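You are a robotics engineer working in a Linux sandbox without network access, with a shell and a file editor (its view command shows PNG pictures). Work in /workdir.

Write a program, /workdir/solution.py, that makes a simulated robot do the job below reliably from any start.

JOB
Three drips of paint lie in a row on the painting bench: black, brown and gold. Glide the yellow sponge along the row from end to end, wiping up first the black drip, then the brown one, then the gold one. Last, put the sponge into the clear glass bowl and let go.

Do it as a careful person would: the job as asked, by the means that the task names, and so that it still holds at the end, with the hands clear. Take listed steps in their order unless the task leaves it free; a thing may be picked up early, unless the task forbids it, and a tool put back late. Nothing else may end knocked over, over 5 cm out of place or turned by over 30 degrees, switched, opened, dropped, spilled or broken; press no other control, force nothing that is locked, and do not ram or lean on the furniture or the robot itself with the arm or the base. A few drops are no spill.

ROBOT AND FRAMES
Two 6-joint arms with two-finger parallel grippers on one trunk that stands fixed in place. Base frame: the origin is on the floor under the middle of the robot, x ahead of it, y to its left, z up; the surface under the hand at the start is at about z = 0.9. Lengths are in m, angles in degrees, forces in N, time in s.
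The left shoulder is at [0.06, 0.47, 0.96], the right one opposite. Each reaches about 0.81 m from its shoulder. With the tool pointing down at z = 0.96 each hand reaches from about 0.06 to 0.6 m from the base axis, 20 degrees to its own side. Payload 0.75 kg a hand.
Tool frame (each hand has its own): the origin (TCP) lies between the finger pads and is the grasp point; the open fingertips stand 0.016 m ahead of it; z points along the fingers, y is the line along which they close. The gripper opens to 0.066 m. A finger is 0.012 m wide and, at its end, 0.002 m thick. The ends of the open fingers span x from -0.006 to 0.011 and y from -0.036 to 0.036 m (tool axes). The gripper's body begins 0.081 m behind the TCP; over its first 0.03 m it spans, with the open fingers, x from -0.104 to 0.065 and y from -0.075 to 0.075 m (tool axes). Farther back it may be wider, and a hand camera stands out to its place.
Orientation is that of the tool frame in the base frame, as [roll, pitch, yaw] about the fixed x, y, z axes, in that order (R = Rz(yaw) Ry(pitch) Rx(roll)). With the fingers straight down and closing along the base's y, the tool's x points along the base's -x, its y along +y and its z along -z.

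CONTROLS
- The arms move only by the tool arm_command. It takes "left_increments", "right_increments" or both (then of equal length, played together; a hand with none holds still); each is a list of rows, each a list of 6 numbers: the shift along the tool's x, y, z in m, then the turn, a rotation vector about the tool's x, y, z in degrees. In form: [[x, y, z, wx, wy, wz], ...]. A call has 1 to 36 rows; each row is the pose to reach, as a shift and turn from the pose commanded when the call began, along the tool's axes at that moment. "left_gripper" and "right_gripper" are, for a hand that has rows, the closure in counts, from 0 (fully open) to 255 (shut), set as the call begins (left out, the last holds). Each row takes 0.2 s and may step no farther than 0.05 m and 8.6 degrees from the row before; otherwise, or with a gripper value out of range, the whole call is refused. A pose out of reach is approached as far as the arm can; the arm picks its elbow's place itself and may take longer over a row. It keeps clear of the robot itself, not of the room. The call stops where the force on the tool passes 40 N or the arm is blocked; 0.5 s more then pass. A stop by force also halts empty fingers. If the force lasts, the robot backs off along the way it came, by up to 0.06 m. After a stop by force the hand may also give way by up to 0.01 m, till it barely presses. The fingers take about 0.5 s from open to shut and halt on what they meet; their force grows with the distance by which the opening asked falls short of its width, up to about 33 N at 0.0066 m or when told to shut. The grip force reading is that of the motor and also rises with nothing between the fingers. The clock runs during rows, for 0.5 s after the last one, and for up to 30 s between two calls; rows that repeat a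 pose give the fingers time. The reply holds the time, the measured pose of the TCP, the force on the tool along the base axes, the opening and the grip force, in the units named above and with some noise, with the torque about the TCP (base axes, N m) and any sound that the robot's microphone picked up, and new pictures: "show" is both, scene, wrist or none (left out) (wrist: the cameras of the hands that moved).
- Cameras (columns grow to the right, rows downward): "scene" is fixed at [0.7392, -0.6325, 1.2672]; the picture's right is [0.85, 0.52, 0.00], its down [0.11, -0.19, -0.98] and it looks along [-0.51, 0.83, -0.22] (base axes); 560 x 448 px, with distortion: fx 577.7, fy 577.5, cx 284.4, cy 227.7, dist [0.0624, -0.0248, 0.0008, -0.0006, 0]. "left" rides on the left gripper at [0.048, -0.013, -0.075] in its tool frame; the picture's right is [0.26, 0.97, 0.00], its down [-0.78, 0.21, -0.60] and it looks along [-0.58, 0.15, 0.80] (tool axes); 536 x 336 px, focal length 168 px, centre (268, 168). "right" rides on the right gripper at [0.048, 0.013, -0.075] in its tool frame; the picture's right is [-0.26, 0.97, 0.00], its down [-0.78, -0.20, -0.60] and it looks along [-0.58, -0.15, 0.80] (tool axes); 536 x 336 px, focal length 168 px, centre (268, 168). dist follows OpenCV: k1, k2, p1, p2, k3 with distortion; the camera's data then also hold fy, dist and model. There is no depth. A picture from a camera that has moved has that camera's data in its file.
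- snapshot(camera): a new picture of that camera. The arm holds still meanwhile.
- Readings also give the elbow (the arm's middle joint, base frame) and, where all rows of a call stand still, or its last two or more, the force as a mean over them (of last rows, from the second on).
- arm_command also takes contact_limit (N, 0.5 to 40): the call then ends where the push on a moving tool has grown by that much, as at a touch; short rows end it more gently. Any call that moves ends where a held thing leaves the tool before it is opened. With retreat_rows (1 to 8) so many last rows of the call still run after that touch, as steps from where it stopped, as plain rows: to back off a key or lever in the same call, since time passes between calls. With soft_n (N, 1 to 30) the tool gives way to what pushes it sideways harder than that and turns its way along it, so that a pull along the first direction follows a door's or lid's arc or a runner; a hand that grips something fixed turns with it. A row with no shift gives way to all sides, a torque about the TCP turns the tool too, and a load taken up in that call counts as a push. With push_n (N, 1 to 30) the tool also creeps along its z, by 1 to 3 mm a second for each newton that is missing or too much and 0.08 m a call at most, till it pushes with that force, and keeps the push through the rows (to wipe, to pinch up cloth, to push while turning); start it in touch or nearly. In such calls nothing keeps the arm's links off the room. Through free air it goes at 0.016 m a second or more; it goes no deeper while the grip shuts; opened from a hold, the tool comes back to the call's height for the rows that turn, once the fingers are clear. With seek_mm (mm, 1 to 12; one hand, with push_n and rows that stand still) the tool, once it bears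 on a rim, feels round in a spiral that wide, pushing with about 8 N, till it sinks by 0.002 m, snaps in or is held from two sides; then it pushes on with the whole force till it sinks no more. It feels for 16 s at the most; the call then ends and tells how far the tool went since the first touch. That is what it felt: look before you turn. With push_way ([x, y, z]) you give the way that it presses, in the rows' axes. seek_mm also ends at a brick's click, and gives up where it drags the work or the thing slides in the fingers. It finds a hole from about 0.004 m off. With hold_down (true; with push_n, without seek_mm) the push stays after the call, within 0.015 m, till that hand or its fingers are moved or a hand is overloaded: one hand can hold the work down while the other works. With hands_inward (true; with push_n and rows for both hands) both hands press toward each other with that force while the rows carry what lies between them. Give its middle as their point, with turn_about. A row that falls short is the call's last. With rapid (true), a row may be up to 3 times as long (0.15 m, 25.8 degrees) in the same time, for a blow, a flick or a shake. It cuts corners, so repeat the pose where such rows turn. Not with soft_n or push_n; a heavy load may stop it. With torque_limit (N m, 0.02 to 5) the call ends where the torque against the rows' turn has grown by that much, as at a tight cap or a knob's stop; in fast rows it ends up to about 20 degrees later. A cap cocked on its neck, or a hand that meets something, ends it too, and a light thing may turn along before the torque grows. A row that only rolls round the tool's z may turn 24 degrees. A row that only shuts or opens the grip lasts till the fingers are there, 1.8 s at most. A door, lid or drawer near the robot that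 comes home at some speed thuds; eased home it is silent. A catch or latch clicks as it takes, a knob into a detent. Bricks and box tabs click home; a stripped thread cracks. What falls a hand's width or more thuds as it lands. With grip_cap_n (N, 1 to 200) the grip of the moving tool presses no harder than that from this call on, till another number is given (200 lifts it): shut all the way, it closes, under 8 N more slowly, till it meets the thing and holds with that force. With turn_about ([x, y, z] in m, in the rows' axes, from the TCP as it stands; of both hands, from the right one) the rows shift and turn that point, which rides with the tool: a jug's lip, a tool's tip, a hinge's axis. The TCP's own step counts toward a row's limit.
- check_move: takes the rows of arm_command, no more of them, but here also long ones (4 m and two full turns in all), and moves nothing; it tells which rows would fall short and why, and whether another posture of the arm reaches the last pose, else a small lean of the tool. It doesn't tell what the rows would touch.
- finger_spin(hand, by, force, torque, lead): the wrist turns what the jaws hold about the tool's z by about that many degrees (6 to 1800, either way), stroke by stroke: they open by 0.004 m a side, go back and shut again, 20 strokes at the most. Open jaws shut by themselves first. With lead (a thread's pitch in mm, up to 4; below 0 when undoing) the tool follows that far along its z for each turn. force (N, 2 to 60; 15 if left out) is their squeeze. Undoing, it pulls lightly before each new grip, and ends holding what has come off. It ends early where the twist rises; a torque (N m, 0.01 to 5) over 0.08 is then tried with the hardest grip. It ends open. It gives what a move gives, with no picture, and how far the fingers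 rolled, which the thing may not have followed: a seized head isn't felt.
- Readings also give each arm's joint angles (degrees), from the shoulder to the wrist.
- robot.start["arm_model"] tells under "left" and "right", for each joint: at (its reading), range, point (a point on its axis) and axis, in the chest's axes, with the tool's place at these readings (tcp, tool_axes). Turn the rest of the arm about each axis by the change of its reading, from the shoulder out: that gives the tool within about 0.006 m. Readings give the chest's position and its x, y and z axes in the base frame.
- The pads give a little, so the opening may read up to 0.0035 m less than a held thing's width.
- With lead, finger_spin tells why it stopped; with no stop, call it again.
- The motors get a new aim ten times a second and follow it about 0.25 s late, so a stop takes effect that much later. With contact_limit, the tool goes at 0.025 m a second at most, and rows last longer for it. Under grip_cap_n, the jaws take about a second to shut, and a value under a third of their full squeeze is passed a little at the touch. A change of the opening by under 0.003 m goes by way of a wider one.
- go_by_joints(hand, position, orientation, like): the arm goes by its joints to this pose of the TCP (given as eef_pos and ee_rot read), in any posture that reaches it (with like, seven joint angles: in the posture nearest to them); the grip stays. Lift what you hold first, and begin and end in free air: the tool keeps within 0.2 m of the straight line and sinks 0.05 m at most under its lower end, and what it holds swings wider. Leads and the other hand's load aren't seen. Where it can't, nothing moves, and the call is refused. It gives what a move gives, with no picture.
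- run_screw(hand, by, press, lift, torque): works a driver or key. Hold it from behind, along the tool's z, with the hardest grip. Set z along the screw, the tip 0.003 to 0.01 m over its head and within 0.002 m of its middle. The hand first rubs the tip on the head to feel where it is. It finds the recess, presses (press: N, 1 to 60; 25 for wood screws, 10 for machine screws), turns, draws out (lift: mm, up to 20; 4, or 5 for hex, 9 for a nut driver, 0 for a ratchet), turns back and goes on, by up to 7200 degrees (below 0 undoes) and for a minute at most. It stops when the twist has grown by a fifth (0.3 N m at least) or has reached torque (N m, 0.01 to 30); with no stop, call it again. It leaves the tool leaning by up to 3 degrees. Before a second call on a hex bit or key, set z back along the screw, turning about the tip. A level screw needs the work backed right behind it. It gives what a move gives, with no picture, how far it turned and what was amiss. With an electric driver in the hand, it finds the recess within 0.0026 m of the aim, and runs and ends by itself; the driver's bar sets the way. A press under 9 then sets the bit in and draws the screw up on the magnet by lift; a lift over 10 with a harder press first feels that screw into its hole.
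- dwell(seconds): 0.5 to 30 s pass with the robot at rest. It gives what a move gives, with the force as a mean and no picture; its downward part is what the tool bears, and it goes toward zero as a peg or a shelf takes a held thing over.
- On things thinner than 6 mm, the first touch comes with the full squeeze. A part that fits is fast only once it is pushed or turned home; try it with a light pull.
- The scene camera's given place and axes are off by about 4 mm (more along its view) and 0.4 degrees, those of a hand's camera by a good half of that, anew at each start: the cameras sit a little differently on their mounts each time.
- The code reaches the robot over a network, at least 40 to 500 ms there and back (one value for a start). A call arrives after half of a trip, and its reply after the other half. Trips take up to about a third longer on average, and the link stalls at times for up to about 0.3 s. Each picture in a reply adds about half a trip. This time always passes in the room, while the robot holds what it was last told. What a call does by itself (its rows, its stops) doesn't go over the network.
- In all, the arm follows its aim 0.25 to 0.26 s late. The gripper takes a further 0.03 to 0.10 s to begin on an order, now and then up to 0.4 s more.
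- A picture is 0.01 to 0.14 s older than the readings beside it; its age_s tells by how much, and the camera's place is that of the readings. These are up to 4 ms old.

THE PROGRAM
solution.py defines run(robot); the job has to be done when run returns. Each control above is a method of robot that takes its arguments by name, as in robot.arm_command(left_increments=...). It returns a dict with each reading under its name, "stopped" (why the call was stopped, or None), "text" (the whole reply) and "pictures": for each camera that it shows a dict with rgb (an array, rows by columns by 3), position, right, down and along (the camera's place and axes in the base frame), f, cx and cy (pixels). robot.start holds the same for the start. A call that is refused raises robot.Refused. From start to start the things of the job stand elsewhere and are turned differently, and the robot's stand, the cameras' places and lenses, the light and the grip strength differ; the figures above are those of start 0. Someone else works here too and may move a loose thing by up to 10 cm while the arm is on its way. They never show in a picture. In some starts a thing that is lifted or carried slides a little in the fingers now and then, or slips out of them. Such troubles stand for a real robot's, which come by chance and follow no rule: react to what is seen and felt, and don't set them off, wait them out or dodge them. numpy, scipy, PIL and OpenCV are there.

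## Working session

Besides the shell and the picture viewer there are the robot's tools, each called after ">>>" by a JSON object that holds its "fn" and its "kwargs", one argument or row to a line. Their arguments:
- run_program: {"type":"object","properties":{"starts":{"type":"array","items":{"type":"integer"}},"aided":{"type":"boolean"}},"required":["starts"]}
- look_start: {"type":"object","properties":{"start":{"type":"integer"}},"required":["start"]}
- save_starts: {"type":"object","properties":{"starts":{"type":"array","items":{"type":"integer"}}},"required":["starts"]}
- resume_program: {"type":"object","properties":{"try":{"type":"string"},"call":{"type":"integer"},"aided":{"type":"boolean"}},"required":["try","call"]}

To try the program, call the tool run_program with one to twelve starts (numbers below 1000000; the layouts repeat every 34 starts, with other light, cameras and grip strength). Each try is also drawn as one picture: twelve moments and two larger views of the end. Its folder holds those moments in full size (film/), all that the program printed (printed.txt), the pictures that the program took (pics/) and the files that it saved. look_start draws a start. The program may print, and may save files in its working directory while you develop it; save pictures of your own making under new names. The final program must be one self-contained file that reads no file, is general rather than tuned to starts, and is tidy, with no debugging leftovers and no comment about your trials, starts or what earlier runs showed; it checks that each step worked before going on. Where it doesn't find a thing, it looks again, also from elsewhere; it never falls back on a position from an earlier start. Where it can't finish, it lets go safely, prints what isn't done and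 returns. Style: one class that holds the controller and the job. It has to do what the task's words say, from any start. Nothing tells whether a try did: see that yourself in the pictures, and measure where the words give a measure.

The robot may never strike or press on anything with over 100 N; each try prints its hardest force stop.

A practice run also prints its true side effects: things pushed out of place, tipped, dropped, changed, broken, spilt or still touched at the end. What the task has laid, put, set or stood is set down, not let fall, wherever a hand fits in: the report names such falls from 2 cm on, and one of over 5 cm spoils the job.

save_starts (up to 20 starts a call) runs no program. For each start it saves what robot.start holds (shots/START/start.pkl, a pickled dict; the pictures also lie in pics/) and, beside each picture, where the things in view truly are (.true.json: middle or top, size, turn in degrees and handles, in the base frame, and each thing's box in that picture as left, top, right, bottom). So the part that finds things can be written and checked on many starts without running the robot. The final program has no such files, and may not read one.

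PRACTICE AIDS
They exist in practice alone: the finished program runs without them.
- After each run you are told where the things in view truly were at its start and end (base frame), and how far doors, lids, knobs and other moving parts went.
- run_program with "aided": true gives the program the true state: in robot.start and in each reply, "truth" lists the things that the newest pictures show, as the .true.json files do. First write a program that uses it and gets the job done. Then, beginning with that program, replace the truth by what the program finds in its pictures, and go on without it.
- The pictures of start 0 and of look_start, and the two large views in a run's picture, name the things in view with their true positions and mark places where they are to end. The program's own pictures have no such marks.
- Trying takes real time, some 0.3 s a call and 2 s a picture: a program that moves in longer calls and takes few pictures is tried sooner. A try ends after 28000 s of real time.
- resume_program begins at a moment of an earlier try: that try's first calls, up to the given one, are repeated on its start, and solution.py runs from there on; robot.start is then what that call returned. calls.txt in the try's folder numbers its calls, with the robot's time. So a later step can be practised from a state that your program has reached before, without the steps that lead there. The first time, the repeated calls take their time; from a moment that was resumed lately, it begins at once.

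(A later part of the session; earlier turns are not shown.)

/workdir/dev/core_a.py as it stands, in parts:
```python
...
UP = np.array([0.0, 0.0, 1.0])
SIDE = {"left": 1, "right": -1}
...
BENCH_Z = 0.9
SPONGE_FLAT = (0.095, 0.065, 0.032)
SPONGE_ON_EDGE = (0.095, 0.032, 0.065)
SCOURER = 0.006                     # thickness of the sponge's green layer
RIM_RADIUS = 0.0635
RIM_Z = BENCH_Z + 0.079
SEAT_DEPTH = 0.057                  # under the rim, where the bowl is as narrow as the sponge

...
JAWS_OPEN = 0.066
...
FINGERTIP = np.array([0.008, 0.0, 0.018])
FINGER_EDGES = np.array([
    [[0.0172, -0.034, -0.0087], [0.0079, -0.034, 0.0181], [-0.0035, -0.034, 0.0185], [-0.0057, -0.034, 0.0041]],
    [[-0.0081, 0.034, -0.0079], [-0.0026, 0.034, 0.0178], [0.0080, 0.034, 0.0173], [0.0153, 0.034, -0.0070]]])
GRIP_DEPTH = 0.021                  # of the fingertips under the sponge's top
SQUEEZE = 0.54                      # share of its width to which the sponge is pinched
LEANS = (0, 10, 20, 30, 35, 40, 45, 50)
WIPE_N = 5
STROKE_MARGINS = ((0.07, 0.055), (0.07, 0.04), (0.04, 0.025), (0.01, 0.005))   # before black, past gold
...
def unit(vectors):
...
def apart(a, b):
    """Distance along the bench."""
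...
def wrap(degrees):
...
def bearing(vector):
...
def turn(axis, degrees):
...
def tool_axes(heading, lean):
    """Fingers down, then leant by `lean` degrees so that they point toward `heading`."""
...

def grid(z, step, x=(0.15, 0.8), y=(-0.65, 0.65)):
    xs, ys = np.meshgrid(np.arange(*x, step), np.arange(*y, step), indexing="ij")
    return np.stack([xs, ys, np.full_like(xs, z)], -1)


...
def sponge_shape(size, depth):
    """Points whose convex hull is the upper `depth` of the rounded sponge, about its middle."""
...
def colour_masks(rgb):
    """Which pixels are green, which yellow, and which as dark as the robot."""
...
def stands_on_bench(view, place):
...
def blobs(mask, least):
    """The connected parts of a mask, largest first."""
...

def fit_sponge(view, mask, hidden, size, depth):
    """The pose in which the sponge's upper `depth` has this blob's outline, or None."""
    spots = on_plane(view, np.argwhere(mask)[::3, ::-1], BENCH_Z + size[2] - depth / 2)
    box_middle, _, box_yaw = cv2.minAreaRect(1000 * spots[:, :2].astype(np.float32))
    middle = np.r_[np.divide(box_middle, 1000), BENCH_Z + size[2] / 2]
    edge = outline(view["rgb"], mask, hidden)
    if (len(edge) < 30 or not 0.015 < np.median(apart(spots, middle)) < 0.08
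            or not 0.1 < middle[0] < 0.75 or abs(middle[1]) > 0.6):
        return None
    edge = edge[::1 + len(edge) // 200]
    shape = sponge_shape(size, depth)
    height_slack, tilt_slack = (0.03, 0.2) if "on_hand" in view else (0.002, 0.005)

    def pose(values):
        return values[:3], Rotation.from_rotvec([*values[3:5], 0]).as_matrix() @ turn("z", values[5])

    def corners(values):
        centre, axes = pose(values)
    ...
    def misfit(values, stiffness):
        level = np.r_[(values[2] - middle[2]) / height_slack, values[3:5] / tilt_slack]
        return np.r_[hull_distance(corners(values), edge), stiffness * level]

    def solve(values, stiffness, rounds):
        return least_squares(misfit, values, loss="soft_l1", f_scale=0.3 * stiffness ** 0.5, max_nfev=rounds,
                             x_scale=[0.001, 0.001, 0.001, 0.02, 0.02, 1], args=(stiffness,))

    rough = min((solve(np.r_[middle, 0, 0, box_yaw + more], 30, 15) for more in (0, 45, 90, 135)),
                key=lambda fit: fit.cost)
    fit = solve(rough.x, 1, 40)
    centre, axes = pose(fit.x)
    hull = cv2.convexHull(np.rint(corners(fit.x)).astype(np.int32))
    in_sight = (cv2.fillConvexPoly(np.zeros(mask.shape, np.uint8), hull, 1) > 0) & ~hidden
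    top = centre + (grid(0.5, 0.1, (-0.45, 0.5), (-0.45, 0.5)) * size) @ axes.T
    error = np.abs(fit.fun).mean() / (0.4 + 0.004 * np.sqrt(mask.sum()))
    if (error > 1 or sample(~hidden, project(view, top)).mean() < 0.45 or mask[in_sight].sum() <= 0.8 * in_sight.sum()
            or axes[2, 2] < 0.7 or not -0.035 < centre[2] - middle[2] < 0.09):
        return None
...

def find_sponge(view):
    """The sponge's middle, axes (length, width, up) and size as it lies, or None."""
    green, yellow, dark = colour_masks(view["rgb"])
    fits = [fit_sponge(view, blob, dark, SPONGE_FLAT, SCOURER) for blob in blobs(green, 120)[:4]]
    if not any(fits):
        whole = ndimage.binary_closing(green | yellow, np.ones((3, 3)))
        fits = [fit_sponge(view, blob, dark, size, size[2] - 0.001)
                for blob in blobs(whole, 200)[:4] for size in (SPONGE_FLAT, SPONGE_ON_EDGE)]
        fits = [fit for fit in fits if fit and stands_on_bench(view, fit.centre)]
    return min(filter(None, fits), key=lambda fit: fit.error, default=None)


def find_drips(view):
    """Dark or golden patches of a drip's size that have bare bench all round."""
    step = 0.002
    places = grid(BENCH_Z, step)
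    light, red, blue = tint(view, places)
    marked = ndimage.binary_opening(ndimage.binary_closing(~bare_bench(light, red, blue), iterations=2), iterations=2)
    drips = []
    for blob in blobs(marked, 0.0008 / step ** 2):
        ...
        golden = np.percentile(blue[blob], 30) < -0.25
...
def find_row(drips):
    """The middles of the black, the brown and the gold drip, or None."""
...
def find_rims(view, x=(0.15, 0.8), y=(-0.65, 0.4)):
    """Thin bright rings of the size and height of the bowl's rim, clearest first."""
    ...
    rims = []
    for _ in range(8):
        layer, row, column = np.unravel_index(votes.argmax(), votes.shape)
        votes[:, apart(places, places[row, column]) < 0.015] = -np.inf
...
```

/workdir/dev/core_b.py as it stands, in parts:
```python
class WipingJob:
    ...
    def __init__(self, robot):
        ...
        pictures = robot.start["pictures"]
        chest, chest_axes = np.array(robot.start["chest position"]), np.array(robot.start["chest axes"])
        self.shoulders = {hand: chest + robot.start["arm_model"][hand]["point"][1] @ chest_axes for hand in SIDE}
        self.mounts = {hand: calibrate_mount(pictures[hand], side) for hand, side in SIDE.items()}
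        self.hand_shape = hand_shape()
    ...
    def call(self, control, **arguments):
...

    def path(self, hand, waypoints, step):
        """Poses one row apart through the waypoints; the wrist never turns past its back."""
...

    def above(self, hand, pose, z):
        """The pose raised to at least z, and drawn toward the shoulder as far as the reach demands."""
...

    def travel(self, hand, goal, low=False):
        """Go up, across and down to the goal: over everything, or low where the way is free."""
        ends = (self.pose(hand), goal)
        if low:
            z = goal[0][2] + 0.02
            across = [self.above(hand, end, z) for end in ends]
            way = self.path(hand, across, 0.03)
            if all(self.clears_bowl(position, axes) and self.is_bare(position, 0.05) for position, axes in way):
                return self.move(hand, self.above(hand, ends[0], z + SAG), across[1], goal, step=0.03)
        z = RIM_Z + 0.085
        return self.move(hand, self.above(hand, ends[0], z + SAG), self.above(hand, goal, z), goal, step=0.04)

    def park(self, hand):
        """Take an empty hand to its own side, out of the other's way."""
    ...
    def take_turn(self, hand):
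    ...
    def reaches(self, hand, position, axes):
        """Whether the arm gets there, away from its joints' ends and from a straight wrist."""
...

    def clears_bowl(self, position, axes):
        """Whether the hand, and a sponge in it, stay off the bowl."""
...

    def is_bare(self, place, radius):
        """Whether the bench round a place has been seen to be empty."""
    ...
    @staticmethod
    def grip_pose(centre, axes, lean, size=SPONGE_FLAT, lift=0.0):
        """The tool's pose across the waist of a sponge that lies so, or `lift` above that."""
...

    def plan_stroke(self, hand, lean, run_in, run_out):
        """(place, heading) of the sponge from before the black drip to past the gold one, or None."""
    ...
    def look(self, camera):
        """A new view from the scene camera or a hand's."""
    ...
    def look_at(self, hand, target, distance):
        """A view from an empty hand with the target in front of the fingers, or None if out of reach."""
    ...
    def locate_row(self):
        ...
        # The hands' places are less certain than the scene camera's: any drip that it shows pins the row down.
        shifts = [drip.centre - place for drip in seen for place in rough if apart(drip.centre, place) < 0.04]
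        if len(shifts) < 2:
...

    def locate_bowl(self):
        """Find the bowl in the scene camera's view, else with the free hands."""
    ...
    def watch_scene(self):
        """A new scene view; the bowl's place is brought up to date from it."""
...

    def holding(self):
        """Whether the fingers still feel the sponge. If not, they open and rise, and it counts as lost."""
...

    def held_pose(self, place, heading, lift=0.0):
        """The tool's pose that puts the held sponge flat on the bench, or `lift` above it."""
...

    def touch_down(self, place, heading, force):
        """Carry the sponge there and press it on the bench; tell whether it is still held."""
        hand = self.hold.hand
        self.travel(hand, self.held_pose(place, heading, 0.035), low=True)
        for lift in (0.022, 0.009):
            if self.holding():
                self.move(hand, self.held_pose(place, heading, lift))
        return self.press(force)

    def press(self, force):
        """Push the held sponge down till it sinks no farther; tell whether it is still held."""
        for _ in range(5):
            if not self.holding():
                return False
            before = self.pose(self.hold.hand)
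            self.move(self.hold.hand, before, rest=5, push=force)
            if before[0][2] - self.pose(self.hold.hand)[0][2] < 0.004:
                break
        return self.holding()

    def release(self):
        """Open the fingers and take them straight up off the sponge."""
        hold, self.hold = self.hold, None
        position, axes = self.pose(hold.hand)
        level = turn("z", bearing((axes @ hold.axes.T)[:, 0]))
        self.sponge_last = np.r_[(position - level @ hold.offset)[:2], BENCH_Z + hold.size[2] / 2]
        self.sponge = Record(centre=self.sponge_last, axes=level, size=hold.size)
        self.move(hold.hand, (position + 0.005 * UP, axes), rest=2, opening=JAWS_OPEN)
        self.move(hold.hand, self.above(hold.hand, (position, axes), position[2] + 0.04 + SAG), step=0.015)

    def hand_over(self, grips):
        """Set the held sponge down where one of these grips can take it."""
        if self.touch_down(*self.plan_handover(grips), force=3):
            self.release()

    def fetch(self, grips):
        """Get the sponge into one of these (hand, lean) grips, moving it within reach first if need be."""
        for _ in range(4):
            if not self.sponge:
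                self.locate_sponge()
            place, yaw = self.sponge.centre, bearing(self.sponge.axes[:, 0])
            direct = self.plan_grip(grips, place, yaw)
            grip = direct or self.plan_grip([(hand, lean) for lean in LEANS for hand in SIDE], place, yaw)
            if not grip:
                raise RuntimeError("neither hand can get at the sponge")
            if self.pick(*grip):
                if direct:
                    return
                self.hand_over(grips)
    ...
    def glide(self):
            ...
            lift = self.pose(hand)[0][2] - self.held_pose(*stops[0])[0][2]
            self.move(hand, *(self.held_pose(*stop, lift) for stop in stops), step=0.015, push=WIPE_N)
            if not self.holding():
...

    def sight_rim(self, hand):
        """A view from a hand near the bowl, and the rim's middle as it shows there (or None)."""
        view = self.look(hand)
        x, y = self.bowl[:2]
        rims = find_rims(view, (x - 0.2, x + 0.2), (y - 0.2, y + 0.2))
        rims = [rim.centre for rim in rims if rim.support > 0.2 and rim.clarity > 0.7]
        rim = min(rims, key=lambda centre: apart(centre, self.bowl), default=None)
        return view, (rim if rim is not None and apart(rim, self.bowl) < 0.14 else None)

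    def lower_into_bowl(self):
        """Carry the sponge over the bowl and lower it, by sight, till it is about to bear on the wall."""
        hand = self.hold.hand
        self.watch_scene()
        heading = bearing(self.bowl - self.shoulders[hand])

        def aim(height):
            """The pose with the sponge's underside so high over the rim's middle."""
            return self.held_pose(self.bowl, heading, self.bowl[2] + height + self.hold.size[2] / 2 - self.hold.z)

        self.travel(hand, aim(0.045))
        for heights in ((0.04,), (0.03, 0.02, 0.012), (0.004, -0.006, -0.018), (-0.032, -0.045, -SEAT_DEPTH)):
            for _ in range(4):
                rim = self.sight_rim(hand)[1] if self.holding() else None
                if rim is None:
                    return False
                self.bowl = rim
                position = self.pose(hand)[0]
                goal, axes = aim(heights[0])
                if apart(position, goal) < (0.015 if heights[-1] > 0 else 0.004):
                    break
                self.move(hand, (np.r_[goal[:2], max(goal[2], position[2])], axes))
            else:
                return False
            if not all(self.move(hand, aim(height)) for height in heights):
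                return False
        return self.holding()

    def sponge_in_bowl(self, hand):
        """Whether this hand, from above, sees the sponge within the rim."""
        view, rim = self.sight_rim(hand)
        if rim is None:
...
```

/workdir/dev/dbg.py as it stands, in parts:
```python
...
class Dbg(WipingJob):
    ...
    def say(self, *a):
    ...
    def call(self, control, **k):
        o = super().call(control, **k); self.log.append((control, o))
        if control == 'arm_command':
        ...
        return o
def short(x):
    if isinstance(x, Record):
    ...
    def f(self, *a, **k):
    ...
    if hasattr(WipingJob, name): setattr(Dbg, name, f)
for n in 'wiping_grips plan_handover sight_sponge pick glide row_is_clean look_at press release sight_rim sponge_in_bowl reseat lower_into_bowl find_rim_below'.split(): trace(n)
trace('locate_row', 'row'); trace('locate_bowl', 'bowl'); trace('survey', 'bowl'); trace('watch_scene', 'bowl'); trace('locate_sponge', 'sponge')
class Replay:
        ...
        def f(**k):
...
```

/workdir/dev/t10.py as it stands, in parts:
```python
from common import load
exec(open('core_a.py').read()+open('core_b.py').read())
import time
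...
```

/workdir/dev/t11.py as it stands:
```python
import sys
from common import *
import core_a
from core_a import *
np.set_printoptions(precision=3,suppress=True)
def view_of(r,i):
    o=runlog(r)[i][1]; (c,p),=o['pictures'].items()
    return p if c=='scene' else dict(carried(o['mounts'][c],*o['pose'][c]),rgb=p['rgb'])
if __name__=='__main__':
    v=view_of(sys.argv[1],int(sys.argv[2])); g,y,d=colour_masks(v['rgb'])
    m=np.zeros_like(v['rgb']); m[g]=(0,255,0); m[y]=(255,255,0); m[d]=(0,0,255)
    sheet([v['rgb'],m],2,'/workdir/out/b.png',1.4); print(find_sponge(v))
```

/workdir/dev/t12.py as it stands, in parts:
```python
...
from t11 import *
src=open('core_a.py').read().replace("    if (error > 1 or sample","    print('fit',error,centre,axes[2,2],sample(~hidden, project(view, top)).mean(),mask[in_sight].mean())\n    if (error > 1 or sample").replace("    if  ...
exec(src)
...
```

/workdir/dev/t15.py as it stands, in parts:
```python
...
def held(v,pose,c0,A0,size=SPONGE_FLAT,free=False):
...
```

```bash
cd /workdir/dev && cp core_a.py core_a.v1 && cp core_b.py core_b.v1 && python3 - <<'E'
import re
def between(s,a,b,new):
    i=s.index(a); j=s.index(b,i); return s[:i]+new+s[j:]
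def rep(s,a,b):
    assert s.count(a)==1,(a,s.count(a)); return s.replace(a,b)
s=open('core_a.py').read()
s=between(s,"SAG = ","FINGER_EDGES",'''ROW_SHIFT, ROW_TURN = 0.048, 8.3    # the most that one row may hold
FRICTION_LAG = np.array([0.05, 0.75, 0, 0.45, 0.1, 0.3, 0.25])      # degrees by which a moving joint trails
FINGERTIP = np.array([0.005, 0.034, 0.018])
''')
s=between(s,"GRIP_DEPTH =","LEANS",'''GRIP_DEPTH = 0.021                  # of the fingertips under the sponge's top
SQUEEZE = 0.62                      # share of its width to which the sponge is pinched
''')
s=rep(s,"WIPE_N = 5","WIPE_N = 4")
s=rep(s,'''def grid(z,''','''def jacobian(model, angles):
    """The TCP's shift and turn per degree of each joint, in the chest's axes."""
    points, axes = np.vstack([model["point"], model["tcp"]]), np.array(model["axis"])
    for k, angle in enumerate(angles - model["at"]):
        swing = Rotation.from_rotvec(angle * axes[k], degrees=True)
        points[k:], axes[k:] = points[k] + swing.apply(points[k:] - points[k]), swing.apply(axes[k:])
    return np.radians(np.hstack([np.cross(axes, points[-1] - points[:-1]), axes]).T)


def grid(z,''')
s=rep(s,"def fit_sponge(view, mask, hidden, size, depth):","def fit_sponge(view, mask, hidden, size, depth, expected=None):")
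s=between(s,"    if (len(edge) < 30 or not","    edge = edge[::1",'''    guesses = [np.r_[expected.centre, 0, 0, bearing(expected.axes[:, 0])]] if expected else []
    if 0.015 < np.median(apart(spots, middle)) < 0.08 and 0.1 < middle[0] < 0.75 and abs(middle[1]) < 0.6:
        guesses += [np.r_[middle, 0, 0, box_yaw + more] for more in (0, 45, 90, 135)]
    if len(edge) < 30 or not guesses:
        return None
''')
s=between(s,"    rough = min(","    fit = solve(rough","    rough = min((solve(guess, 30, 15) for guess in guesses), key=lambda fit: fit.cost)\n")
s=between(s,"def find_sponge(view):","def find_drips",'''def find_sponge(view, expected=None):
    """The sponge's middle, axes (length, width, up) and size as it lies, or None."""
    green, yellow, dark = colour_masks(view["rgb"])
    fits = [fit_sponge(view, blob, dark, SPONGE_FLAT, SCOURER, expected) for blob in blobs(green, 120)[:4]]
    if not any(fits):
        whole = ndimage.binary_closing(green | yellow, np.ones((3, 3)))
        fits = [fit_sponge(view, blob, dark, size, size[2] - 0.001, expected)
                for blob in blobs(whole, 200)[:4] for size in (SPONGE_FLAT, SPONGE_ON_EDGE)]
        fits = [fit for fit in fits if fit and (expected and apart(fit.centre, expected.centre) < 0.03
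                                                or stands_on_bench(view, fit.centre))]
    return min(filter(None, fits), key=lambda fit: fit.error, default=None)


''')
open('core_a.py','w').write(s)

s=open('core_b.py').read()
s=between(s,"        chest, chest_axes","        self.mounts",'''        self.models, self.chest_axes = robot.start["arm_model"], np.array(robot.start["chest axes"])
        self.shoulders = {hand: robot.start["chest position"] + self.models[hand]["point"][1] @ self.chest_axes
                          for hand in SIDE}
        self.lags = {hand: 0 * FRICTION_LAG for hand in SIDE}       # how far each joint's aim is ahead of it
''')
s=between(s,"    def path(","    def above(",'''    def path(self, hand, waypoints, pace):
        """Poses one row apart through the waypoints; the wrist never turns past its back."""
        poses = []
        for (start, start_axes), (end, end_axes) in zip([self.pose(hand), *waypoints], waypoints):
            first, last = self.heading(hand, start, start_axes), self.heading(hand, end, end_axes)
            lean = turn("z", -first) @ start_axes
            tip = Rotation.from_matrix(turn("z", -last) @ end_axes @ lean.T).as_rotvec()
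            angle = np.linalg.norm(np.degrees(tip) + (last - first) * UP)
            count = 1 + int(max(np.linalg.norm(end - start) / ROW_SHIFT, angle / ROW_TURN) / pace)
            poses += [(start + share * (end - start),
                       turn("z", first + share * (last - first)) @ Rotation.from_rotvec(share * tip).as_matrix() @ lean)
                      for share in np.arange(1, count + 1) / count]
        return poses

    def lead(self, hand, poses):
        """The poses, each put ahead by what friction will hold back in the joints that change direction."""
        angles, first_lag = np.array(self.readings[f"{hand}_joint angles"]), self.lags[hand]
        led = []
        for (start, start_axes), (end, end_axes) in zip([self.pose(hand), *poses], poses):
            effect = np.kron(np.eye(2), self.chest_axes.T) @ jacobian(self.models[hand], angles)
            step = np.r_[end - start, Rotation.from_matrix(end_axes @ start_axes.T).as_rotvec()]
            change = np.linalg.lstsq(effect, step, rcond=0.003)[0]
            angles = angles + change
            self.lags[hand] = np.clip(self.lags[hand] + 3 * change, -FRICTION_LAG, FRICTION_LAG)
            ahead = effect @ (self.lags[hand] - first_lag)
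            led.append((end + ahead[:3], Rotation.from_rotvec(ahead[3:]).as_matrix() @ end_axes))
        return led

    def move(self, hand, *waypoints, pace=0.7, rest=0, opening=None, push=None):
        """Move through (position, axes) waypoints; tell whether that went without a stop.

        The rows are reckoned from the measured pose, so each move also makes up for what
        the one before fell short.
        """
        poses = self.path(hand, self.lead(hand, self.path(hand, waypoints, pace)), 1)
        poses += poses[-1:] * rest
        origin, axes = self.pose(hand)
        for first in range(0, len(poses), 20):
            part = poses[first:first + 20]
            arguments = {f"{hand}_increments": [
                np.r_[(position - origin) @ axes, Rotation.from_matrix(axes.T @ aim).as_rotvec(degrees=True)].tolist()
                for position, aim in part]}
            if opening is not None:
                arguments[f"{hand}_gripper"] = int(round(255 * np.clip(1 - opening / JAWS_OPEN, 0, 1)))
            if push:
                arguments.update(push_n=push, push_way=(-UP @ axes).tolist())
            if self.call("arm_command", **arguments)["stopped"]:
                self.lags[hand] = 0 * FRICTION_LAG
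                return False
            origin, axes = part[-1]
        return True

    def set_jaws(self, hand, opening):
        """Open or pinch. The yielding foam may stop the fingers early: then they are kept where they are."""
        if not self.move(hand, self.pose(hand), rest=3, opening=opening):
            self.move(hand, self.pose(hand), rest=3, opening=max(opening, self.readings[f"{hand}_width"]))

''')
s=between(s,"    def travel(","    def park(",'''    def travel(self, hand, goal, low=False):
        """Go up, across and down to the goal: over everything, or low where the way is free."""
        ends = (self.pose(hand), goal)
        across = [self.above(hand, end, goal[0][2] + 0.01) for end in ends]
        if not (low and all(self.clears_bowl(position, axes) and self.is_bare(position, 0.05)
                            for position, axes in self.path(hand, across, 0.6))):
            across = [self.above(hand, end, RIM_Z + 0.075) for end in ends]
        return self.move(hand, *across, goal)

''')
s=between(s,"    def clears_bowl(","    def is_bare(",'''    def clears_bowl(self, position, axes, gap=0.025):
        """Whether the hand, and a sponge in it, stay off the bowl."""
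        if self.bowl is None:
            return True
        sponge = sponge_shape(SPONGE_FLAT, SPONGE_FLAT[2]) @ turn("z", 90 - bearing(axes[:, 1]))
        points = position + np.vstack([self.hand_shape @ axes.T, sponge + 0.013 * axes[:, 2]])
        return not np.any((apart(points, self.bowl) < RIM_RADIUS + gap) & (points[:, 2] < RIM_Z + gap / 2))

''')
s=between(s,"    def grip_pose(","    def plan_stroke(",'''    def grip_pose(centre, axes, lean, size=SPONGE_FLAT, depth=GRIP_DEPTH, roll=0, shift=0.0):
        """The tool's pose across the waist of a sponge that lies so.

        It may be rolled about the sponge's length and shifted across it; the depth is the lower fingertip's.
        """
        tool = turn("x", roll) @ tool_axes(0, lean)
        finger = FINGERTIP * [1, -np.sign(roll), 1]
        return centre + axes @ ([0, finger[1] + shift, size[2] / 2 - depth] - tool @ finger), axes @ tool

    def can_hold_at(self, hand, lean, place, heading, gap=0.025, roll=0):
        """Whether this hand, leaning so, can hold the sponge on the bench there."""
        pose = self.grip_pose(np.r_[place[:2], BENCH_Z + SPONGE_FLAT[2] / 2], turn("z", heading), lean, roll=roll)
        return self.reaches(hand, *pose) and self.clears_bowl(*pose, gap)

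    def plan_grip(self, grips, place, yaw, gap=0.025):
        """The first (hand, lean) that can take a sponge lying there, with its heading and way in, or None."""
        for hand, lean in grips:
            out = unit((place - self.shoulders[hand]) * [1, 1, 0])
            for heading in sorted((yaw, yaw + 180), key=lambda angle: abs(wrap(angle - bearing(out)))):
                outward = 1 if wrap(heading - bearing(out)) < 0 else -1
                if all(self.can_hold_at(hand, lean, place + spare * out, heading, gap) for spare in (0, gap)):
                    for way in (outward, -outward):
                        if self.can_hold_at(hand, lean, place, heading, gap, roll=22 * way):
                            return hand, lean, heading, way
        return None

''')
s=between(s,"    def holding(","    def held_pose(",'''    def feels_sponge(self, hand):
        return self.readings[f"{hand}_grip_force"] > 1

    def holding(self):
        """Whether the fingers still feel the sponge. If not, they rise and open, and it counts as lost."""
        if self.hold and not self.feels_sponge(self.hold.hand):
            hand = self.hold.hand
            self.hold = self.sponge = None
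            self.sponge_last = np.r_[self.pose(hand)[0][:2], BENCH_Z]
            self.move(hand, self.above(hand, self.pose(hand), RIM_Z + 0.075))
            self.set_jaws(hand, JAWS_OPEN)
        return self.hold is not None

    def sight_sponge(self, hand):
        """Update the sponge's pose from this hand's camera; give how far it is from where it was thought to be."""
        before = self.sponge
        self.sponge = find_sponge(self.look(hand), before)
        if not self.sponge:
            return np.inf
        self.sponge_last = self.sponge.centre
        if self.sponge.axes[:, 0] @ before.axes[:, 0] < 0:
            self.sponge.axes = self.sponge.axes @ turn("z", 180)
        return apart(self.sponge.centre, before.centre) + 0.06 * apart(self.sponge.axes[:, 0], before.axes[:, 0])

    def pick(self, hand, lean, heading, way):
        """Bring the open fingers round the sponge, by sight, and pinch it; tell whether it is held.

        The jaws barely span it. So one finger goes down beside it first and nudges it along,
        which leaves all the room there is to the other finger as the hand rolls upright.
        """
        def aim(depth, roll=0, nudge=0.0):
            return self.grip_pose(self.sponge.centre, self.sponge.axes, lean, self.sponge.size,
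                                  depth, way * roll, way * nudge)

        def go(*stages):
            return all(self.move(hand, aim(*stage)) for stage in stages)

        self.take_turn(hand)
        self.sponge.axes = turn("z", heading)
        position, axes = aim(-0.055, 22)
        back = 0.05 * np.tan(np.radians(lean)) * self.sponge.axes[:, 0]
        self.travel(hand, self.above(hand, (position - back, axes), BENCH_Z))
        if not (self.sight_sponge(hand) < 0.04 and go((-0.035, 22, -0.006), (-0.02, 22, -0.006))
                and self.sight_sponge(hand) < 0.012):
            return False
        if not (go((-0.005, 21, -0.006), (0.007, 20, -0.004), (0.009, 17, 0.002), (0.009, 12, 0.005),
                   (0.009, 6, 0.008), (0.012, 0, 0.010))
                and self.sight_sponge(hand) < 0.025 and np.linalg.norm(aim(0.012)[0] - self.pose(hand)[0]) < 0.012
                and go((0.017,), (GRIP_DEPTH,))):
            self.let_go(hand, SPONGE_FLAT)
            return False
        self.set_jaws(hand, SQUEEZE * self.sponge.size[1])
        position, axes = self.pose(hand)
        level = turn("z", bearing(self.sponge.axes[:, 0]))
        self.hold = Record(hand=hand, lean=lean, z=self.sponge.centre[2], size=self.sponge.size,
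                           offset=(position - self.sponge.centre) @ level, axes=level.T @ axes)
        return self.holding()

''')
s=between(s,"    def touch_down(","    def hand_over(",'''    def touch_down(self, place, heading, force):
        """Carry the sponge there and press it on the bench; tell whether it is still held."""
        hand = self.hold.hand
        hover = self.held_pose(place, heading, 0.025)
        for _ in range(3):
            if self.holding() and self.travel(hand, hover, low=True):
                break
        for lift in (0.015, 0.005):
            if self.holding():
                self.move(hand, self.held_pose(place, heading, lift))
        for _ in range(5):
            if self.holding():
                before = self.pose(hand)
                self.move(hand, before, rest=5, push=force)
                if before[0][2] - self.pose(hand)[0][2] < 0.004:
                    break
        return self.holding()

    def let_go(self, hand, size):
        """Open and take the fingers up off the sponge. If it clings to them, set it back and twist them free."""
        position, axes = self.pose(hand)
        for twist in (0, 4, -4, 7, -7, 0):
            self.set_jaws(hand, JAWS_OPEN)
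            twisted = turn("z", twist) @ axes
            self.move(hand, (position, twisted), self.above(hand, (position + 0.03 * UP, twisted), BENCH_Z), pace=0.2)
            self.set_jaws(hand, SQUEEZE * size[1])
            if not self.feels_sponge(hand):
                self.set_jaws(hand, JAWS_OPEN)
                return
            self.move(hand, (position - 0.003 * UP, twisted), pace=0.2)
        self.set_jaws(hand, JAWS_OPEN)
        raise RuntimeError("the sponge clings to the fingers")

    def release(self):
        """Take the pressure off the held sponge and let go of it."""
        hold, self.hold = self.hold, None
        position, axes = self.pose(hold.hand)
        level = turn("z", bearing((axes @ hold.axes.T)[:, 0]))
        self.sponge_last = np.r_[(position - level @ hold.offset)[:2], BENCH_Z + hold.size[2] / 2]
        self.sponge = Record(centre=self.sponge_last, axes=level, size=hold.size)
        for rise in (0.004, 0.008):
            self.move(hold.hand, (position + rise * UP, axes))
        self.let_go(hold.hand, hold.size)

''')
s=rep(s,'''            grip = direct or self.plan_grip([(hand, lean) for lean in LEANS for hand in SIDE], place, yaw)
''','''            any_grip = [(hand, lean) for lean in LEANS for hand in SIDE]
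            grip = direct or self.plan_grip(any_grip, place, yaw) or self.plan_grip(any_grip, place, yaw, -0.01)
''')
s=rep(s,"                if direct:\n","                if grip[:2] in grips:\n")
s=rep(s,"for _ in range(4):\n            if not self.sponge:","for _ in range(8):\n            if not self.sponge:")
s=rep(s,"step=0.015, push=WIPE_N","pace=0.33, push=WIPE_N")
s=between(s,"    def sight_rim(","    def sponge_in_bowl(",'''    def sight_rim(self, hand):
        """A view from a hand near the bowl, and the rim's middle as it shows there (or None)."""
        view = self.look(hand)
        x, y = self.bowl[:2]
        for rim in find_rims(view, (x - 0.22, x + 0.22), (y - 0.22, y + 0.22)):
            off = apart(rim.centre, self.bowl)
            if off < 0.14 and rim.support > (0.12 if off < 0.02 else 0.25) and rim.clarity > 0.7:
                return view, rim.centre
        return view, None

    def lower_into_bowl(self):
        """Carry the sponge over the bowl and lower it, by sight, onto the bowl's wall; tell whether it got there."""
        hand, size = self.hold.hand, self.hold.size
        self.watch_scene()
        heading = bearing(self.bowl - self.shoulders[hand])

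        def aim(height, aside=0.0):
            """The pose with the sponge's underside so high over the rim."""
            place = self.bowl - aside * SIDE[hand] * turn("z", heading)[:, 1]
            return self.held_pose(place, heading, place[2] + height + size[2] / 2 - self.hold.z)

        def sees_rim():
            rim = self.sight_rim(hand)[1] if self.holding() else None
            if rim is not None:
                self.bowl = rim
            return rim is not None

        def centre_at(height):
            for _ in range(4):
                if not (self.move(hand, aim(height)) and sees_rim()):
                    return False
                if apart(self.pose(hand)[0], aim(height)[0]) < 0.003:
                    return True
            return False

        # From right above, the sponge hides most of the rim, so the first look is from beside it.
        return (any(self.holding() and self.travel(hand, aim(0.045, aside)) and sees_rim() for aside in (0.07, -0.07))
                and self.move(hand, aim(0.035)) and centre_at(0.015) and self.move(hand, aim(0.003))
                and centre_at(-0.012) and all(self.move(hand, aim(-depth)) for depth in (0.03, 0.045, SEAT_DEPTH))
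                and self.holding())

''')
s=between(s,"        shifts = [drip.centre - place","    def locate_bowl(",'''        pins = {k: drip.centre - place for drip in seen for k, place in enumerate(rough)
                if apart(drip.centre, place) < 0.04}
        if len(pins) > 1:
            slope, shift = np.polyfit(list(pins), list(pins.values()), 1)
            self.row = rough + shift + np.outer(range(3), slope)
            return
        views = [self.look_at(hand, rough[1], 0.2) for hand in SIDE]
        rows = [find_row(find_drips(view)) for view in views if view]
        self.row = np.mean([row for row in rows if row is not None] or [rough], 0)
        for k, shift in pins.items():
            self.row = self.row + rough[k] + shift - self.row[k]

''')
open('core_b.py','w').write(s)
s=open('core_a.py').read().replace("SEAT_DEPTH = 0.057 ","SEAT_DEPTH = 0.062 ")
open('core_a.py','w').write(s)
s=open('dbg.py').read()
s=s.replace("self.log.append((control, o))","self.log.append((control, o)); o['args'] = k")
s=s.replace("press release","let_go touch_down")
s=s.replace("def short(x):","""    def move(self, hand, *w, **k):
        r = super().move(hand, *w, **k)
        if not k.get('push') and 'opening' not in k:
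            e = self.pose(hand)[0] - w[-1][0]; self.log[-1][1]['miss'] = e
            if np.linalg.norm(e) > 0.008: self.say('miss', (e * 1000).round())
        return r
def short(x):""")
open('dbg.py','w').write(s)
E
cat core_a.py core_b.py dbg.py > ../solution.py; python3 - <<'E'
import sys; sys.path.insert(0,'/workdir/dev')
from t11 import *
for r,a,b in (('17/20',14,20),('17/20',30,36),('17/22',10,16),('17/1',13,19),('17/9',10,16),('17/6',68,74)):
    e=find_sponge(view_of(r,a)); f=find_sponge(view_of(r,b),e); print(r,e.centre,f and (f.centre,Rotation.from_matrix(e.axes.T@f.axes).as_euler('xyz',degrees=True),f.error,f.size[2]))
E
```

```text
17/20 [0.332 0.257 0.918] (array([0.33 , 0.254, 0.918]), array([ 0.687, -0.269,  2.394]), np.float64(0.4202214918027669), 0.032)
17/20 [0.331 0.259 0.918] (array([0.329, 0.257, 0.918]), array([ 0.841, -0.068,  2.731]), np.float64(0.3219383695590603), 0.032)
17/22 [0.321 0.201 0.912] (array([0.323, 0.202, 0.911]), array([ 0.284, -0.793,  0.306]), np.float64(0.518243007207445), 0.032)
17/1 [0.343 0.251 0.917] None
17/9 [0.293 0.1   0.909] None
17/6 [ 0.378 -0.223  0.917] None
```

>>> {"fn": "run_program", "kwargs": {
  "starts": [1,6,9,20,22,26,29,2],
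  "aided": true
}}

```text
start 1: the program ran to its end; ended at 120 s after 89 calls; force stops 0; side effects: none; picture: runs/019_start1/film.png
truly, at the start (base frame, m): sponge middle [0.339, 0.24, 0.916]; glass test bowl middle [0.433, -0.32, 0.94], turned 168.0 degrees; kitchen scale tare button middle [0.564, -0.225, 0.919], slid to -0.0 (shut 0.0, open 0.002); blue mould plunger middle [0.59, 0.105, 0.932], turned -90.0 degrees
truly, at the end (base frame, m): sponge middle [0.434, -0.323, 0.939]; glass test bowl middle [0.436, -0.323, 0.94], turned 166.0 degrees; mint green paintbrush middle [0.587, 0.605, 0.904], turned -12.0 degrees; shower steamer middle [0.63, -0.525, 0.921], turned -90.0 degrees; kitchen scale tare button middle [0.564, -0.225, 0.919], slid to -0.0 (shut 0.0, open 0.002); shower steamer middle [0.63, -0.6, 0.921], turned -90.0 degrees; pink weighing bowl middle [0.65, -0.355, 0.926], turned -90.0 degrees
truly, parts that move: kitchen scale tare button slides from 0 (shut) to 2 (open) mm: -0 at the start, -0 to -0 on the way, -0 at the end; turntable plate turns from 0 (shut) to 360 (open) degrees: 0 at the start, 0 to 0 on the way, 0 at the end; dial turns from 0 (shut) to 355 (open) degrees: 0 at the start, 0 to 0 on the way, 0 at the end

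start 6: the program ran to its end; ended at 425 s after 249 calls; force stops 0; side effects: none; picture: runs/019_start6/film.png
truly, at the start (base frame, m): sponge middle [0.351, 0.188, 0.916]; glass test bowl middle [0.402, -0.381, 0.94], turned 150.0 degrees; kitchen scale tare button middle [0.564, -0.275, 0.919], slid to -0.0 (shut 0.0, open 0.002); mint green paintbrush middle [0.587, 0.555, 0.904], turned -12.0 degrees; kitchen scale middle [0.65, -0.22, 0.909], turned -90.0 degrees; teaspoon middle [0.605, -0.085, 0.907], turned -6.0 degrees
truly, at the end (base frame, m): sponge middle [0.402, -0.381, 0.94]; glass test bowl middle [0.402, -0.381, 0.94], turned 150.0 degrees; kitchen scale tare button middle [0.564, -0.275, 0.919], slid to -0.0 (shut 0.0, open 0.002); shower steamer middle [0.63, -0.575, 0.921], turned -90.0 degrees; pink weighing bowl middle [0.65, -0.405, 0.926], turned -90.0 degrees; shower steamer middle [0.63, -0.65, 0.921], turned -90.0 degrees
truly, parts that move: kitchen scale tare button slides from 0 (shut) to 2 (open) mm: -0 at the start, -0 to -0 on the way, -0 at the end; dial turns from 0 (shut) to 355 (open) degrees: 0 at the start, 0 to 0 on the way, 0 at the end

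start 9: the program ran to its end; ended at 113 s after 84 calls; force stops 0; side effects: none; picture: runs/019_start9/film.png
truly, at the start (base frame, m): sponge middle [0.285, 0.113, 0.916]; glass test bowl middle [0.331, -0.284, 0.94], turned 150.0 degrees; kitchen scale tare button middle [0.564, -0.275, 0.919], slid to -0.0 (shut 0.0, open 0.002); mint green paintbrush middle [0.587, 0.555, 0.904], turned -12.0 degrees; teaspoon middle [0.605, -0.085, 0.907], turned -6.0 degrees; kitchen scale middle [0.65, -0.22, 0.909], turned -90.0 degrees; blue mould plunger middle [0.59, 0.055, 0.932], turned -90.0 degrees
truly, at the end (base frame, m): sponge middle [0.331, -0.284, 0.941]; glass test bowl middle [0.331, -0.284, 0.94], turned 150.0 degrees; mint green paintbrush middle [0.587, 0.555, 0.904], turned -12.0 degrees; kitchen scale tare button middle [0.564, -0.275, 0.919], slid to -0.0 (shut 0.0, open 0.002); shower steamer middle [0.63, -0.575, 0.921], turned -90.0 degrees; pink weighing bowl middle [0.65, -0.405, 0.926], turned -90.0 degrees; shower steamer middle [0.63, -0.65, 0.921], turned -90.0 degrees
truly, parts that move: kitchen scale tare button slides from 0 (shut) to 2 (open) mm: -0 at the start, -0 to -0 on the way, -0 at the end

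start 20: the program ran to its end; ended at 148 s after 104 calls; force stops 0; side effects: none; picture: runs/019_start20/film.png
truly, at the start (base frame, m): sponge middle [0.328, 0.255, 0.916]; glass test bowl middle [0.361, -0.345, 0.94], turned -142.0 degrees; kitchen scale tare button middle [0.564, -0.225, 0.919], slid to -0.0 (shut 0.0, open 0.002); mint green paintbrush middle [0.587, 0.605, 0.904], turned -12.0 degrees
truly, at the end (base frame, m): sponge middle [0.361, -0.344, 0.939]; glass test bowl middle [0.361, -0.345, 0.94], turned -142.0 degrees; shower steamer middle [0.63, -0.525, 0.921], turned -90.0 degrees; shower steamer middle [0.63, -0.6, 0.921], turned -90.0 degrees; kitchen scale tare button middle [0.564, -0.225, 0.919], slid to -0.0 (shut 0.0, open 0.002); pink weighing bowl middle [0.65, -0.355, 0.926], turned -90.0 degrees
truly, parts that move: kitchen scale tare button slides from 0 (shut) to 2 (open) mm: -0 at the start, -0 to -0 on the way, -0 at the end; dial turns from 0 (shut) to 355 (open) degrees: 0 at the start, 0 to 0 on the way, 0 at the end

start 22: the program ran to its end; ended at 96 s after 77 calls; force stops 0; side effects: none; picture: runs/019_start22/film.png
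truly, at the start (base frame, m): sponge middle [0.329, 0.201, 0.916]; glass test bowl middle [0.353, -0.124, 0.94], turned -84.0 degrees; blue mould plunger middle [0.59, 0.205, 0.932], turned -90.0 degrees; shower steamer middle [0.63, -0.5, 0.921], turned -90.0 degrees; shower steamer middle [0.63, -0.425, 0.921], turned -90.0 degrees; teaspoon middle [0.605, 0.065, 0.907], turned -6.0 degrees; blue mould sleeve middle [0.65, 0.31, 0.937], turned -90.0 degrees
truly, at the end (base frame, m): sponge middle [0.351, -0.123, 0.94]; glass test bowl middle [0.351, -0.124, 0.94], turned -86.0 degrees; shower steamer middle [0.63, -0.5, 0.921], turned -90.0 degrees; shower steamer middle [0.63, -0.425, 0.921], turned -90.0 degrees
truly, parts that move: kitchen scale tare button slides from 0 (shut) to 2 (open) mm: -0 at the start, -0 to -0 on the way, -0 at the end; dial turns from 0 (shut) to 355 (open) degrees: 0 at the start, 0 to 0 on the way, 0 at the end

start 26: the program ran to its end; ended at 144 s after 102 calls; force stops 0; side effects: sponge on the floor; picture: runs/019_start26/film.png
truly, at the start (base frame, m): sponge middle [0.537, 0.265, 0.916]; glass test bowl middle [0.449, -0.395, 0.94], turned 83.0 degrees; mint green paintbrush middle [0.637, 0.555, 0.904], turned -12.0 degrees
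truly, at the end (base frame, m): glass test bowl middle [0.449, -0.395, 0.94], turned 83.0 degrees; mint green paintbrush middle [0.637, 0.555, 0.904], turned -12.0 degrees; kitchen scale tare button middle [0.614, -0.275, 0.919], slid to -0.0 (shut 0.0, open 0.002)
truly, parts that move: kitchen scale tare button slides from 0 (shut) to 2 (open) mm: -0 at the start, -0 to -0 on the way, -0 at the end; turntable plate turns from 0 (shut) to 360 (open) degrees: 0 at the start, 0 to 0 on the way, 0 at the end; airbrush power button slides from 0 (shut) to 2 (open) mm: -0 at the start, -0 to -0 on the way, -0 at the end
Not done: putting the sponge into the bowl (the sponge is nowhere to be seen).

start 29: the program ran to its end; ended at 299 s after 228 calls; force stops 0; side effects: none; picture: runs/019_start29/film.png
truly, at the start (base frame, m): sponge middle [0.331, 0.168, 0.916]; glass test bowl middle [0.304, -0.222, 0.94], turned 6.0 degrees; blue mould plunger middle [0.59, 0.105, 0.932], turned -90.0 degrees; kitchen scale tare button middle [0.564, -0.225, 0.919], slid to -0.0 (shut 0.0, open 0.002)
truly, at the end (base frame, m): sponge middle [0.427, -0.3, 0.916]; glass test bowl middle [0.304, -0.222, 0.94], turned 6.0 degrees; shower steamer middle [0.63, -0.525, 0.921], turned -90.0 degrees; shower steamer middle [0.63, -0.6, 0.921], turned -90.0 degrees; kitchen scale tare button middle [0.564, -0.225, 0.919], slid to -0.0 (shut 0.0, open 0.002); pink weighing bowl middle [0.65, -0.355, 0.926], turned -90.0 degrees
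truly, parts that move: kitchen scale tare button slides from 0 (shut) to 2 (open) mm: -0 at the start, -0 to -0 on the way, -0 at the end; turntable plate turns from 0 (shut) to 360 (open) degrees: 0 at the start, 0 to 0 on the way, 0 at the end; dial turns from 0 (shut) to 355 (open) degrees: 0 at the start, 0 to 0 on the way, 0 at the end
Not done: putting the sponge into the bowl (the sponge did not go into the bowl).

start 2: the program ran to its end; ended at 281 s after 223 calls; force stops 0; side effects: none; picture: runs/019_start2/film.png
truly, at the start (base frame, m): sponge middle [0.49, 0.38, 0.916]; glass test bowl middle [0.43, -0.193, 0.94], turned 24.0 degrees; blue mould plunger middle [0.64, 0.155, 0.932], turned -90.0 degrees; shower steamer middle [0.68, -0.475, 0.921], turned -90.0 degrees
truly, at the end (base frame, m): sponge middle [0.429, -0.194, 0.939]; glass test bowl middle [0.43, -0.193, 0.94], turned 24.0 degrees
truly, parts that move: turntable plate turns from 0 (shut) to 360 (open) degrees: 0 at the start, 0 to 0 on the way, 0 at the end; kitchen scale tare button slides from 0 (shut) to 2 (open) mm: -0 at the start, -0 to -0 on the way, -0 at the end; dial turns from 0 (shut) to 355 (open) degrees: 0 at the start, 0 to 0 on the way, 0 at the end
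```

```bash
cd /workdir/dev; for s in 26 29 2 6; do echo "== $s"; ./tr 19 $s 0 999 q | grep -v 'held thing\|touch_down\|wiping_grips\|survey\|locate_row' | sed 's/plan_handover (.*) ->/PH/; s/let_go.*/LG/; s/sight_rim (right) -> (view,/R /; s/lower_into_bowl () ->/LOWER/; s/look_at (\([lr]\)[a-z]*,/look \1/; s/ -> view//; s/ *$//' | cut -c1-70 | head -42 | paste -sd'|'; done
```

```text
== 26
1 TRUE BOWL [0.449,-0.395,0.94]|3 SS 0.007|6 SS 0.002|13 SS 0.011|16 pick (left,0,334.754,1) -> True|16 PH ([0.425 0.15 0.9 ],-123.903)|28 LG|32 miss [-0. 3. -14.]|33 SS 0.030|36 SS 0.001|40 miss [-1. 0. -8.]|43 SS 0.011|44 miss [-0. 0. 13.]|46 pick (right,50,56.156,1) -> True|48 miss [-2. -1. -8.]|56 glide () -> True|56 PH ([0.475 -0.25 0.9 ],-74.077)|58 miss [4. -11. -20.]|59 miss [0. -2. -8.]|67 miss [-2. -1. -16.]|69 LG|70 !! ['heard: thud,thud'] None|72 row_is_clean () -> True|73 !! ['right hand out of reach,approached as far as the arm can: row |75 SS inf|75 pick (right,0,105.929,1) -> False|77 !! ['right hand out of reach,approached as far as the arm can: row |77 miss [67. 12. -114.]|78 look r[0.476 -0.249 0.916],0.250)|79 !! ['right hand out of reach,approached as far as the arm can: row |79 miss [92. 23. -124.]|80 look r[0.45 -0.26 0.93],0.250)|81 !! ['right hand out of reach,approached as far as the arm can: row |81 miss [-1. -97. -103.]|82 look r[0.58 -0.13 0.93],0.250)|83 !! ['right hand out of reach,approached as far as the arm can: row |83 miss [-41. 152. -115.]|84 look r[0.58 -0.39 0.93],0.250)|85 miss [-8. 1. 5.]|86 look r[0.32 -0.13 0.93],0.250)|88 look r[0.32 -0.39 0.93],0.250)|90 miss [2. -5. -9.]
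== 29
1 TRUE BOWL [0.304,-0.222,0.94]|3 look r[0.45 0. 0.9 ],0.250)|6 miss [0. -1. -10.]|7 look l[0.451 -0.007 0.9 ],0.200)|9 miss [-0. 0. -10.]|10 look r[0.451 -0.007 0.9 ],0.200)|12 miss [-4. -5. -5.]|13 SS 0.013|16 SS 0.001|23 SS 0.012|26 pick (left,45,349.532,1) -> True|36 glide () -> True|36 PH ([0.325 -0.075 0.9 ],-81.902)|37 miss [-11. -6. -15.]|38 miss [-2. 3. -11.]|42 miss [-2. 1. -11.]|46 LG|48 miss [-2. 4. -7.]|51 look l[0.451 -0.007 0.9 ],0.220)|51 row_is_clean () -> True|54 miss [3. 5. -11.]|55 SS 0.006|58 SS 0.000|65 SS 0.010|68 pick (right,0,98.162,1) -> True|71 R [0.308 -0.23 0.978])|74 R None)|74 LOWER False|74 PH ([0.425 -0.3 0.9 ],-29.221)|85 LG|87 locate_bowl () -> None [0.304 -0.22 0.979]|88 locate_sponge () -> None {[0.433 -0.295 0.919] [0.2 -0.1 149.2] 0.1|90 SS 0.011|93 SS 0.001|100 SS 0.009|103 pick (right,0,329.194,1) -> True|106 R [0.307 -0.228 0.981])|109 R None)|109 LOWER False|109 PH ([0.425 -0.3 0.9 ],-30.001)|119 LG|121 locate_bowl () -> None [0.304 -0.22 0.979]
== 2
1 TRUE BOWL [0.43,-0.193,0.94]|3 SS 0.016|6 SS 0.005|13 SS 0.015|17 pick (left,45,40.812,-1) -> True|28 glide () -> True|28 PH ([0.4 -0.05 0.9 ],-51.623)|29 miss [93. -42. 23.]|30 miss [89. -38. 24.]|38 miss [-1. 2. -9.]|40 LG|42 row_is_clean () -> True|43 miss [2. -1. -10.]|44 SS 0.014|47 SS 0.001|48 miss [2. -1. 8.]|54 SS 0.011|56 miss [-0. -0. -8.]|58 pick (right,0,-51.760,1) -> True|62 R [0.429 -0.193 0.976])|65 R None)|65 LOWER False|65 PH ([0.4 -0.05 0.9 ],85.601)|66 miss [-0. 1. 9.]|76 LG|77 miss [-2. -1. -8.]|78 locate_bowl () -> None [0.436 -0.204 0.979]|81 look r[0.401 -0.049 0.916],0.250)|81 locate_sponge () -> None {[0.4 -0.046 0.917] [-0.2 0. -92.8] 0.171}|84 miss [-0. -1. -19.]|85 SS 0.010|88 SS 0.004|95 SS 0.013|99 pick (left,50,-92.768,1) -> True|99 PH ([0.4 -0.05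 0.9 ],-96.305)|100 miss [0. 1. -15.]|102 miss [1. -1. 11.]|109 miss [-1. 1. -10.]|111 LG|114 miss [3. 3. -12.]|115 SS 0.004|116 miss [2. 1. -8.]
== 6
1 TRUE BOWL [0.402,-0.381,0.94]|3 SS 0.012|6 SS 0.001|13 SS 0.011|17 pick (left,0,308.018,1) -> True|17 PH ([0.325 0.05 0.9 ],-76.805)|28 LG|29 miss [-1. 7. -4.]|31 miss [1. 3. -12.]|32 SS 0.012|35 SS 0.001|42 SS 0.010|46 pick (right,40,103.265,-1) -> True|49 miss [-1. -0. -13.]|56 glide () -> True|56 PH ([0.375 -0.225 0.9 ],12.004)|57 miss [-0. -11. -14.]|67 LG|69 row_is_clean () -> True|71 SS 0.004|74 SS 0.001|81 SS 0.009|85 pick (right,0,12.497,-1) -> True|88 R [0.403 -0.384 0.973])|91 R None)|91 LOWER False|91 PH ([0.4 -0.25 0.9 ],88.301)|102 LG|104 locate_bowl () -> None [0.399 -0.383 0.979]|105 locate_sponge () -> None {[0.402 -0.25 0.917] [0.1 0. 86.6] 0.590}|107 SS 0.003|110 SS 0.000|117 SS 0.010|121 pick (right,0,86.551,-1) -> True|124 R [0.403 -0.388 0.968])|127 R None)|127 LOWER False|127 PH ([0.4 -0.25 0.9 ],88.498)|138 LG|140 locate_bowl () -> None [0.4 -0.383 0.979]|141 locate_sponge () -> None {[0.393 -0.254 0.917] [0. 0.1 88.3] 0.448|143 SS 0.004
```

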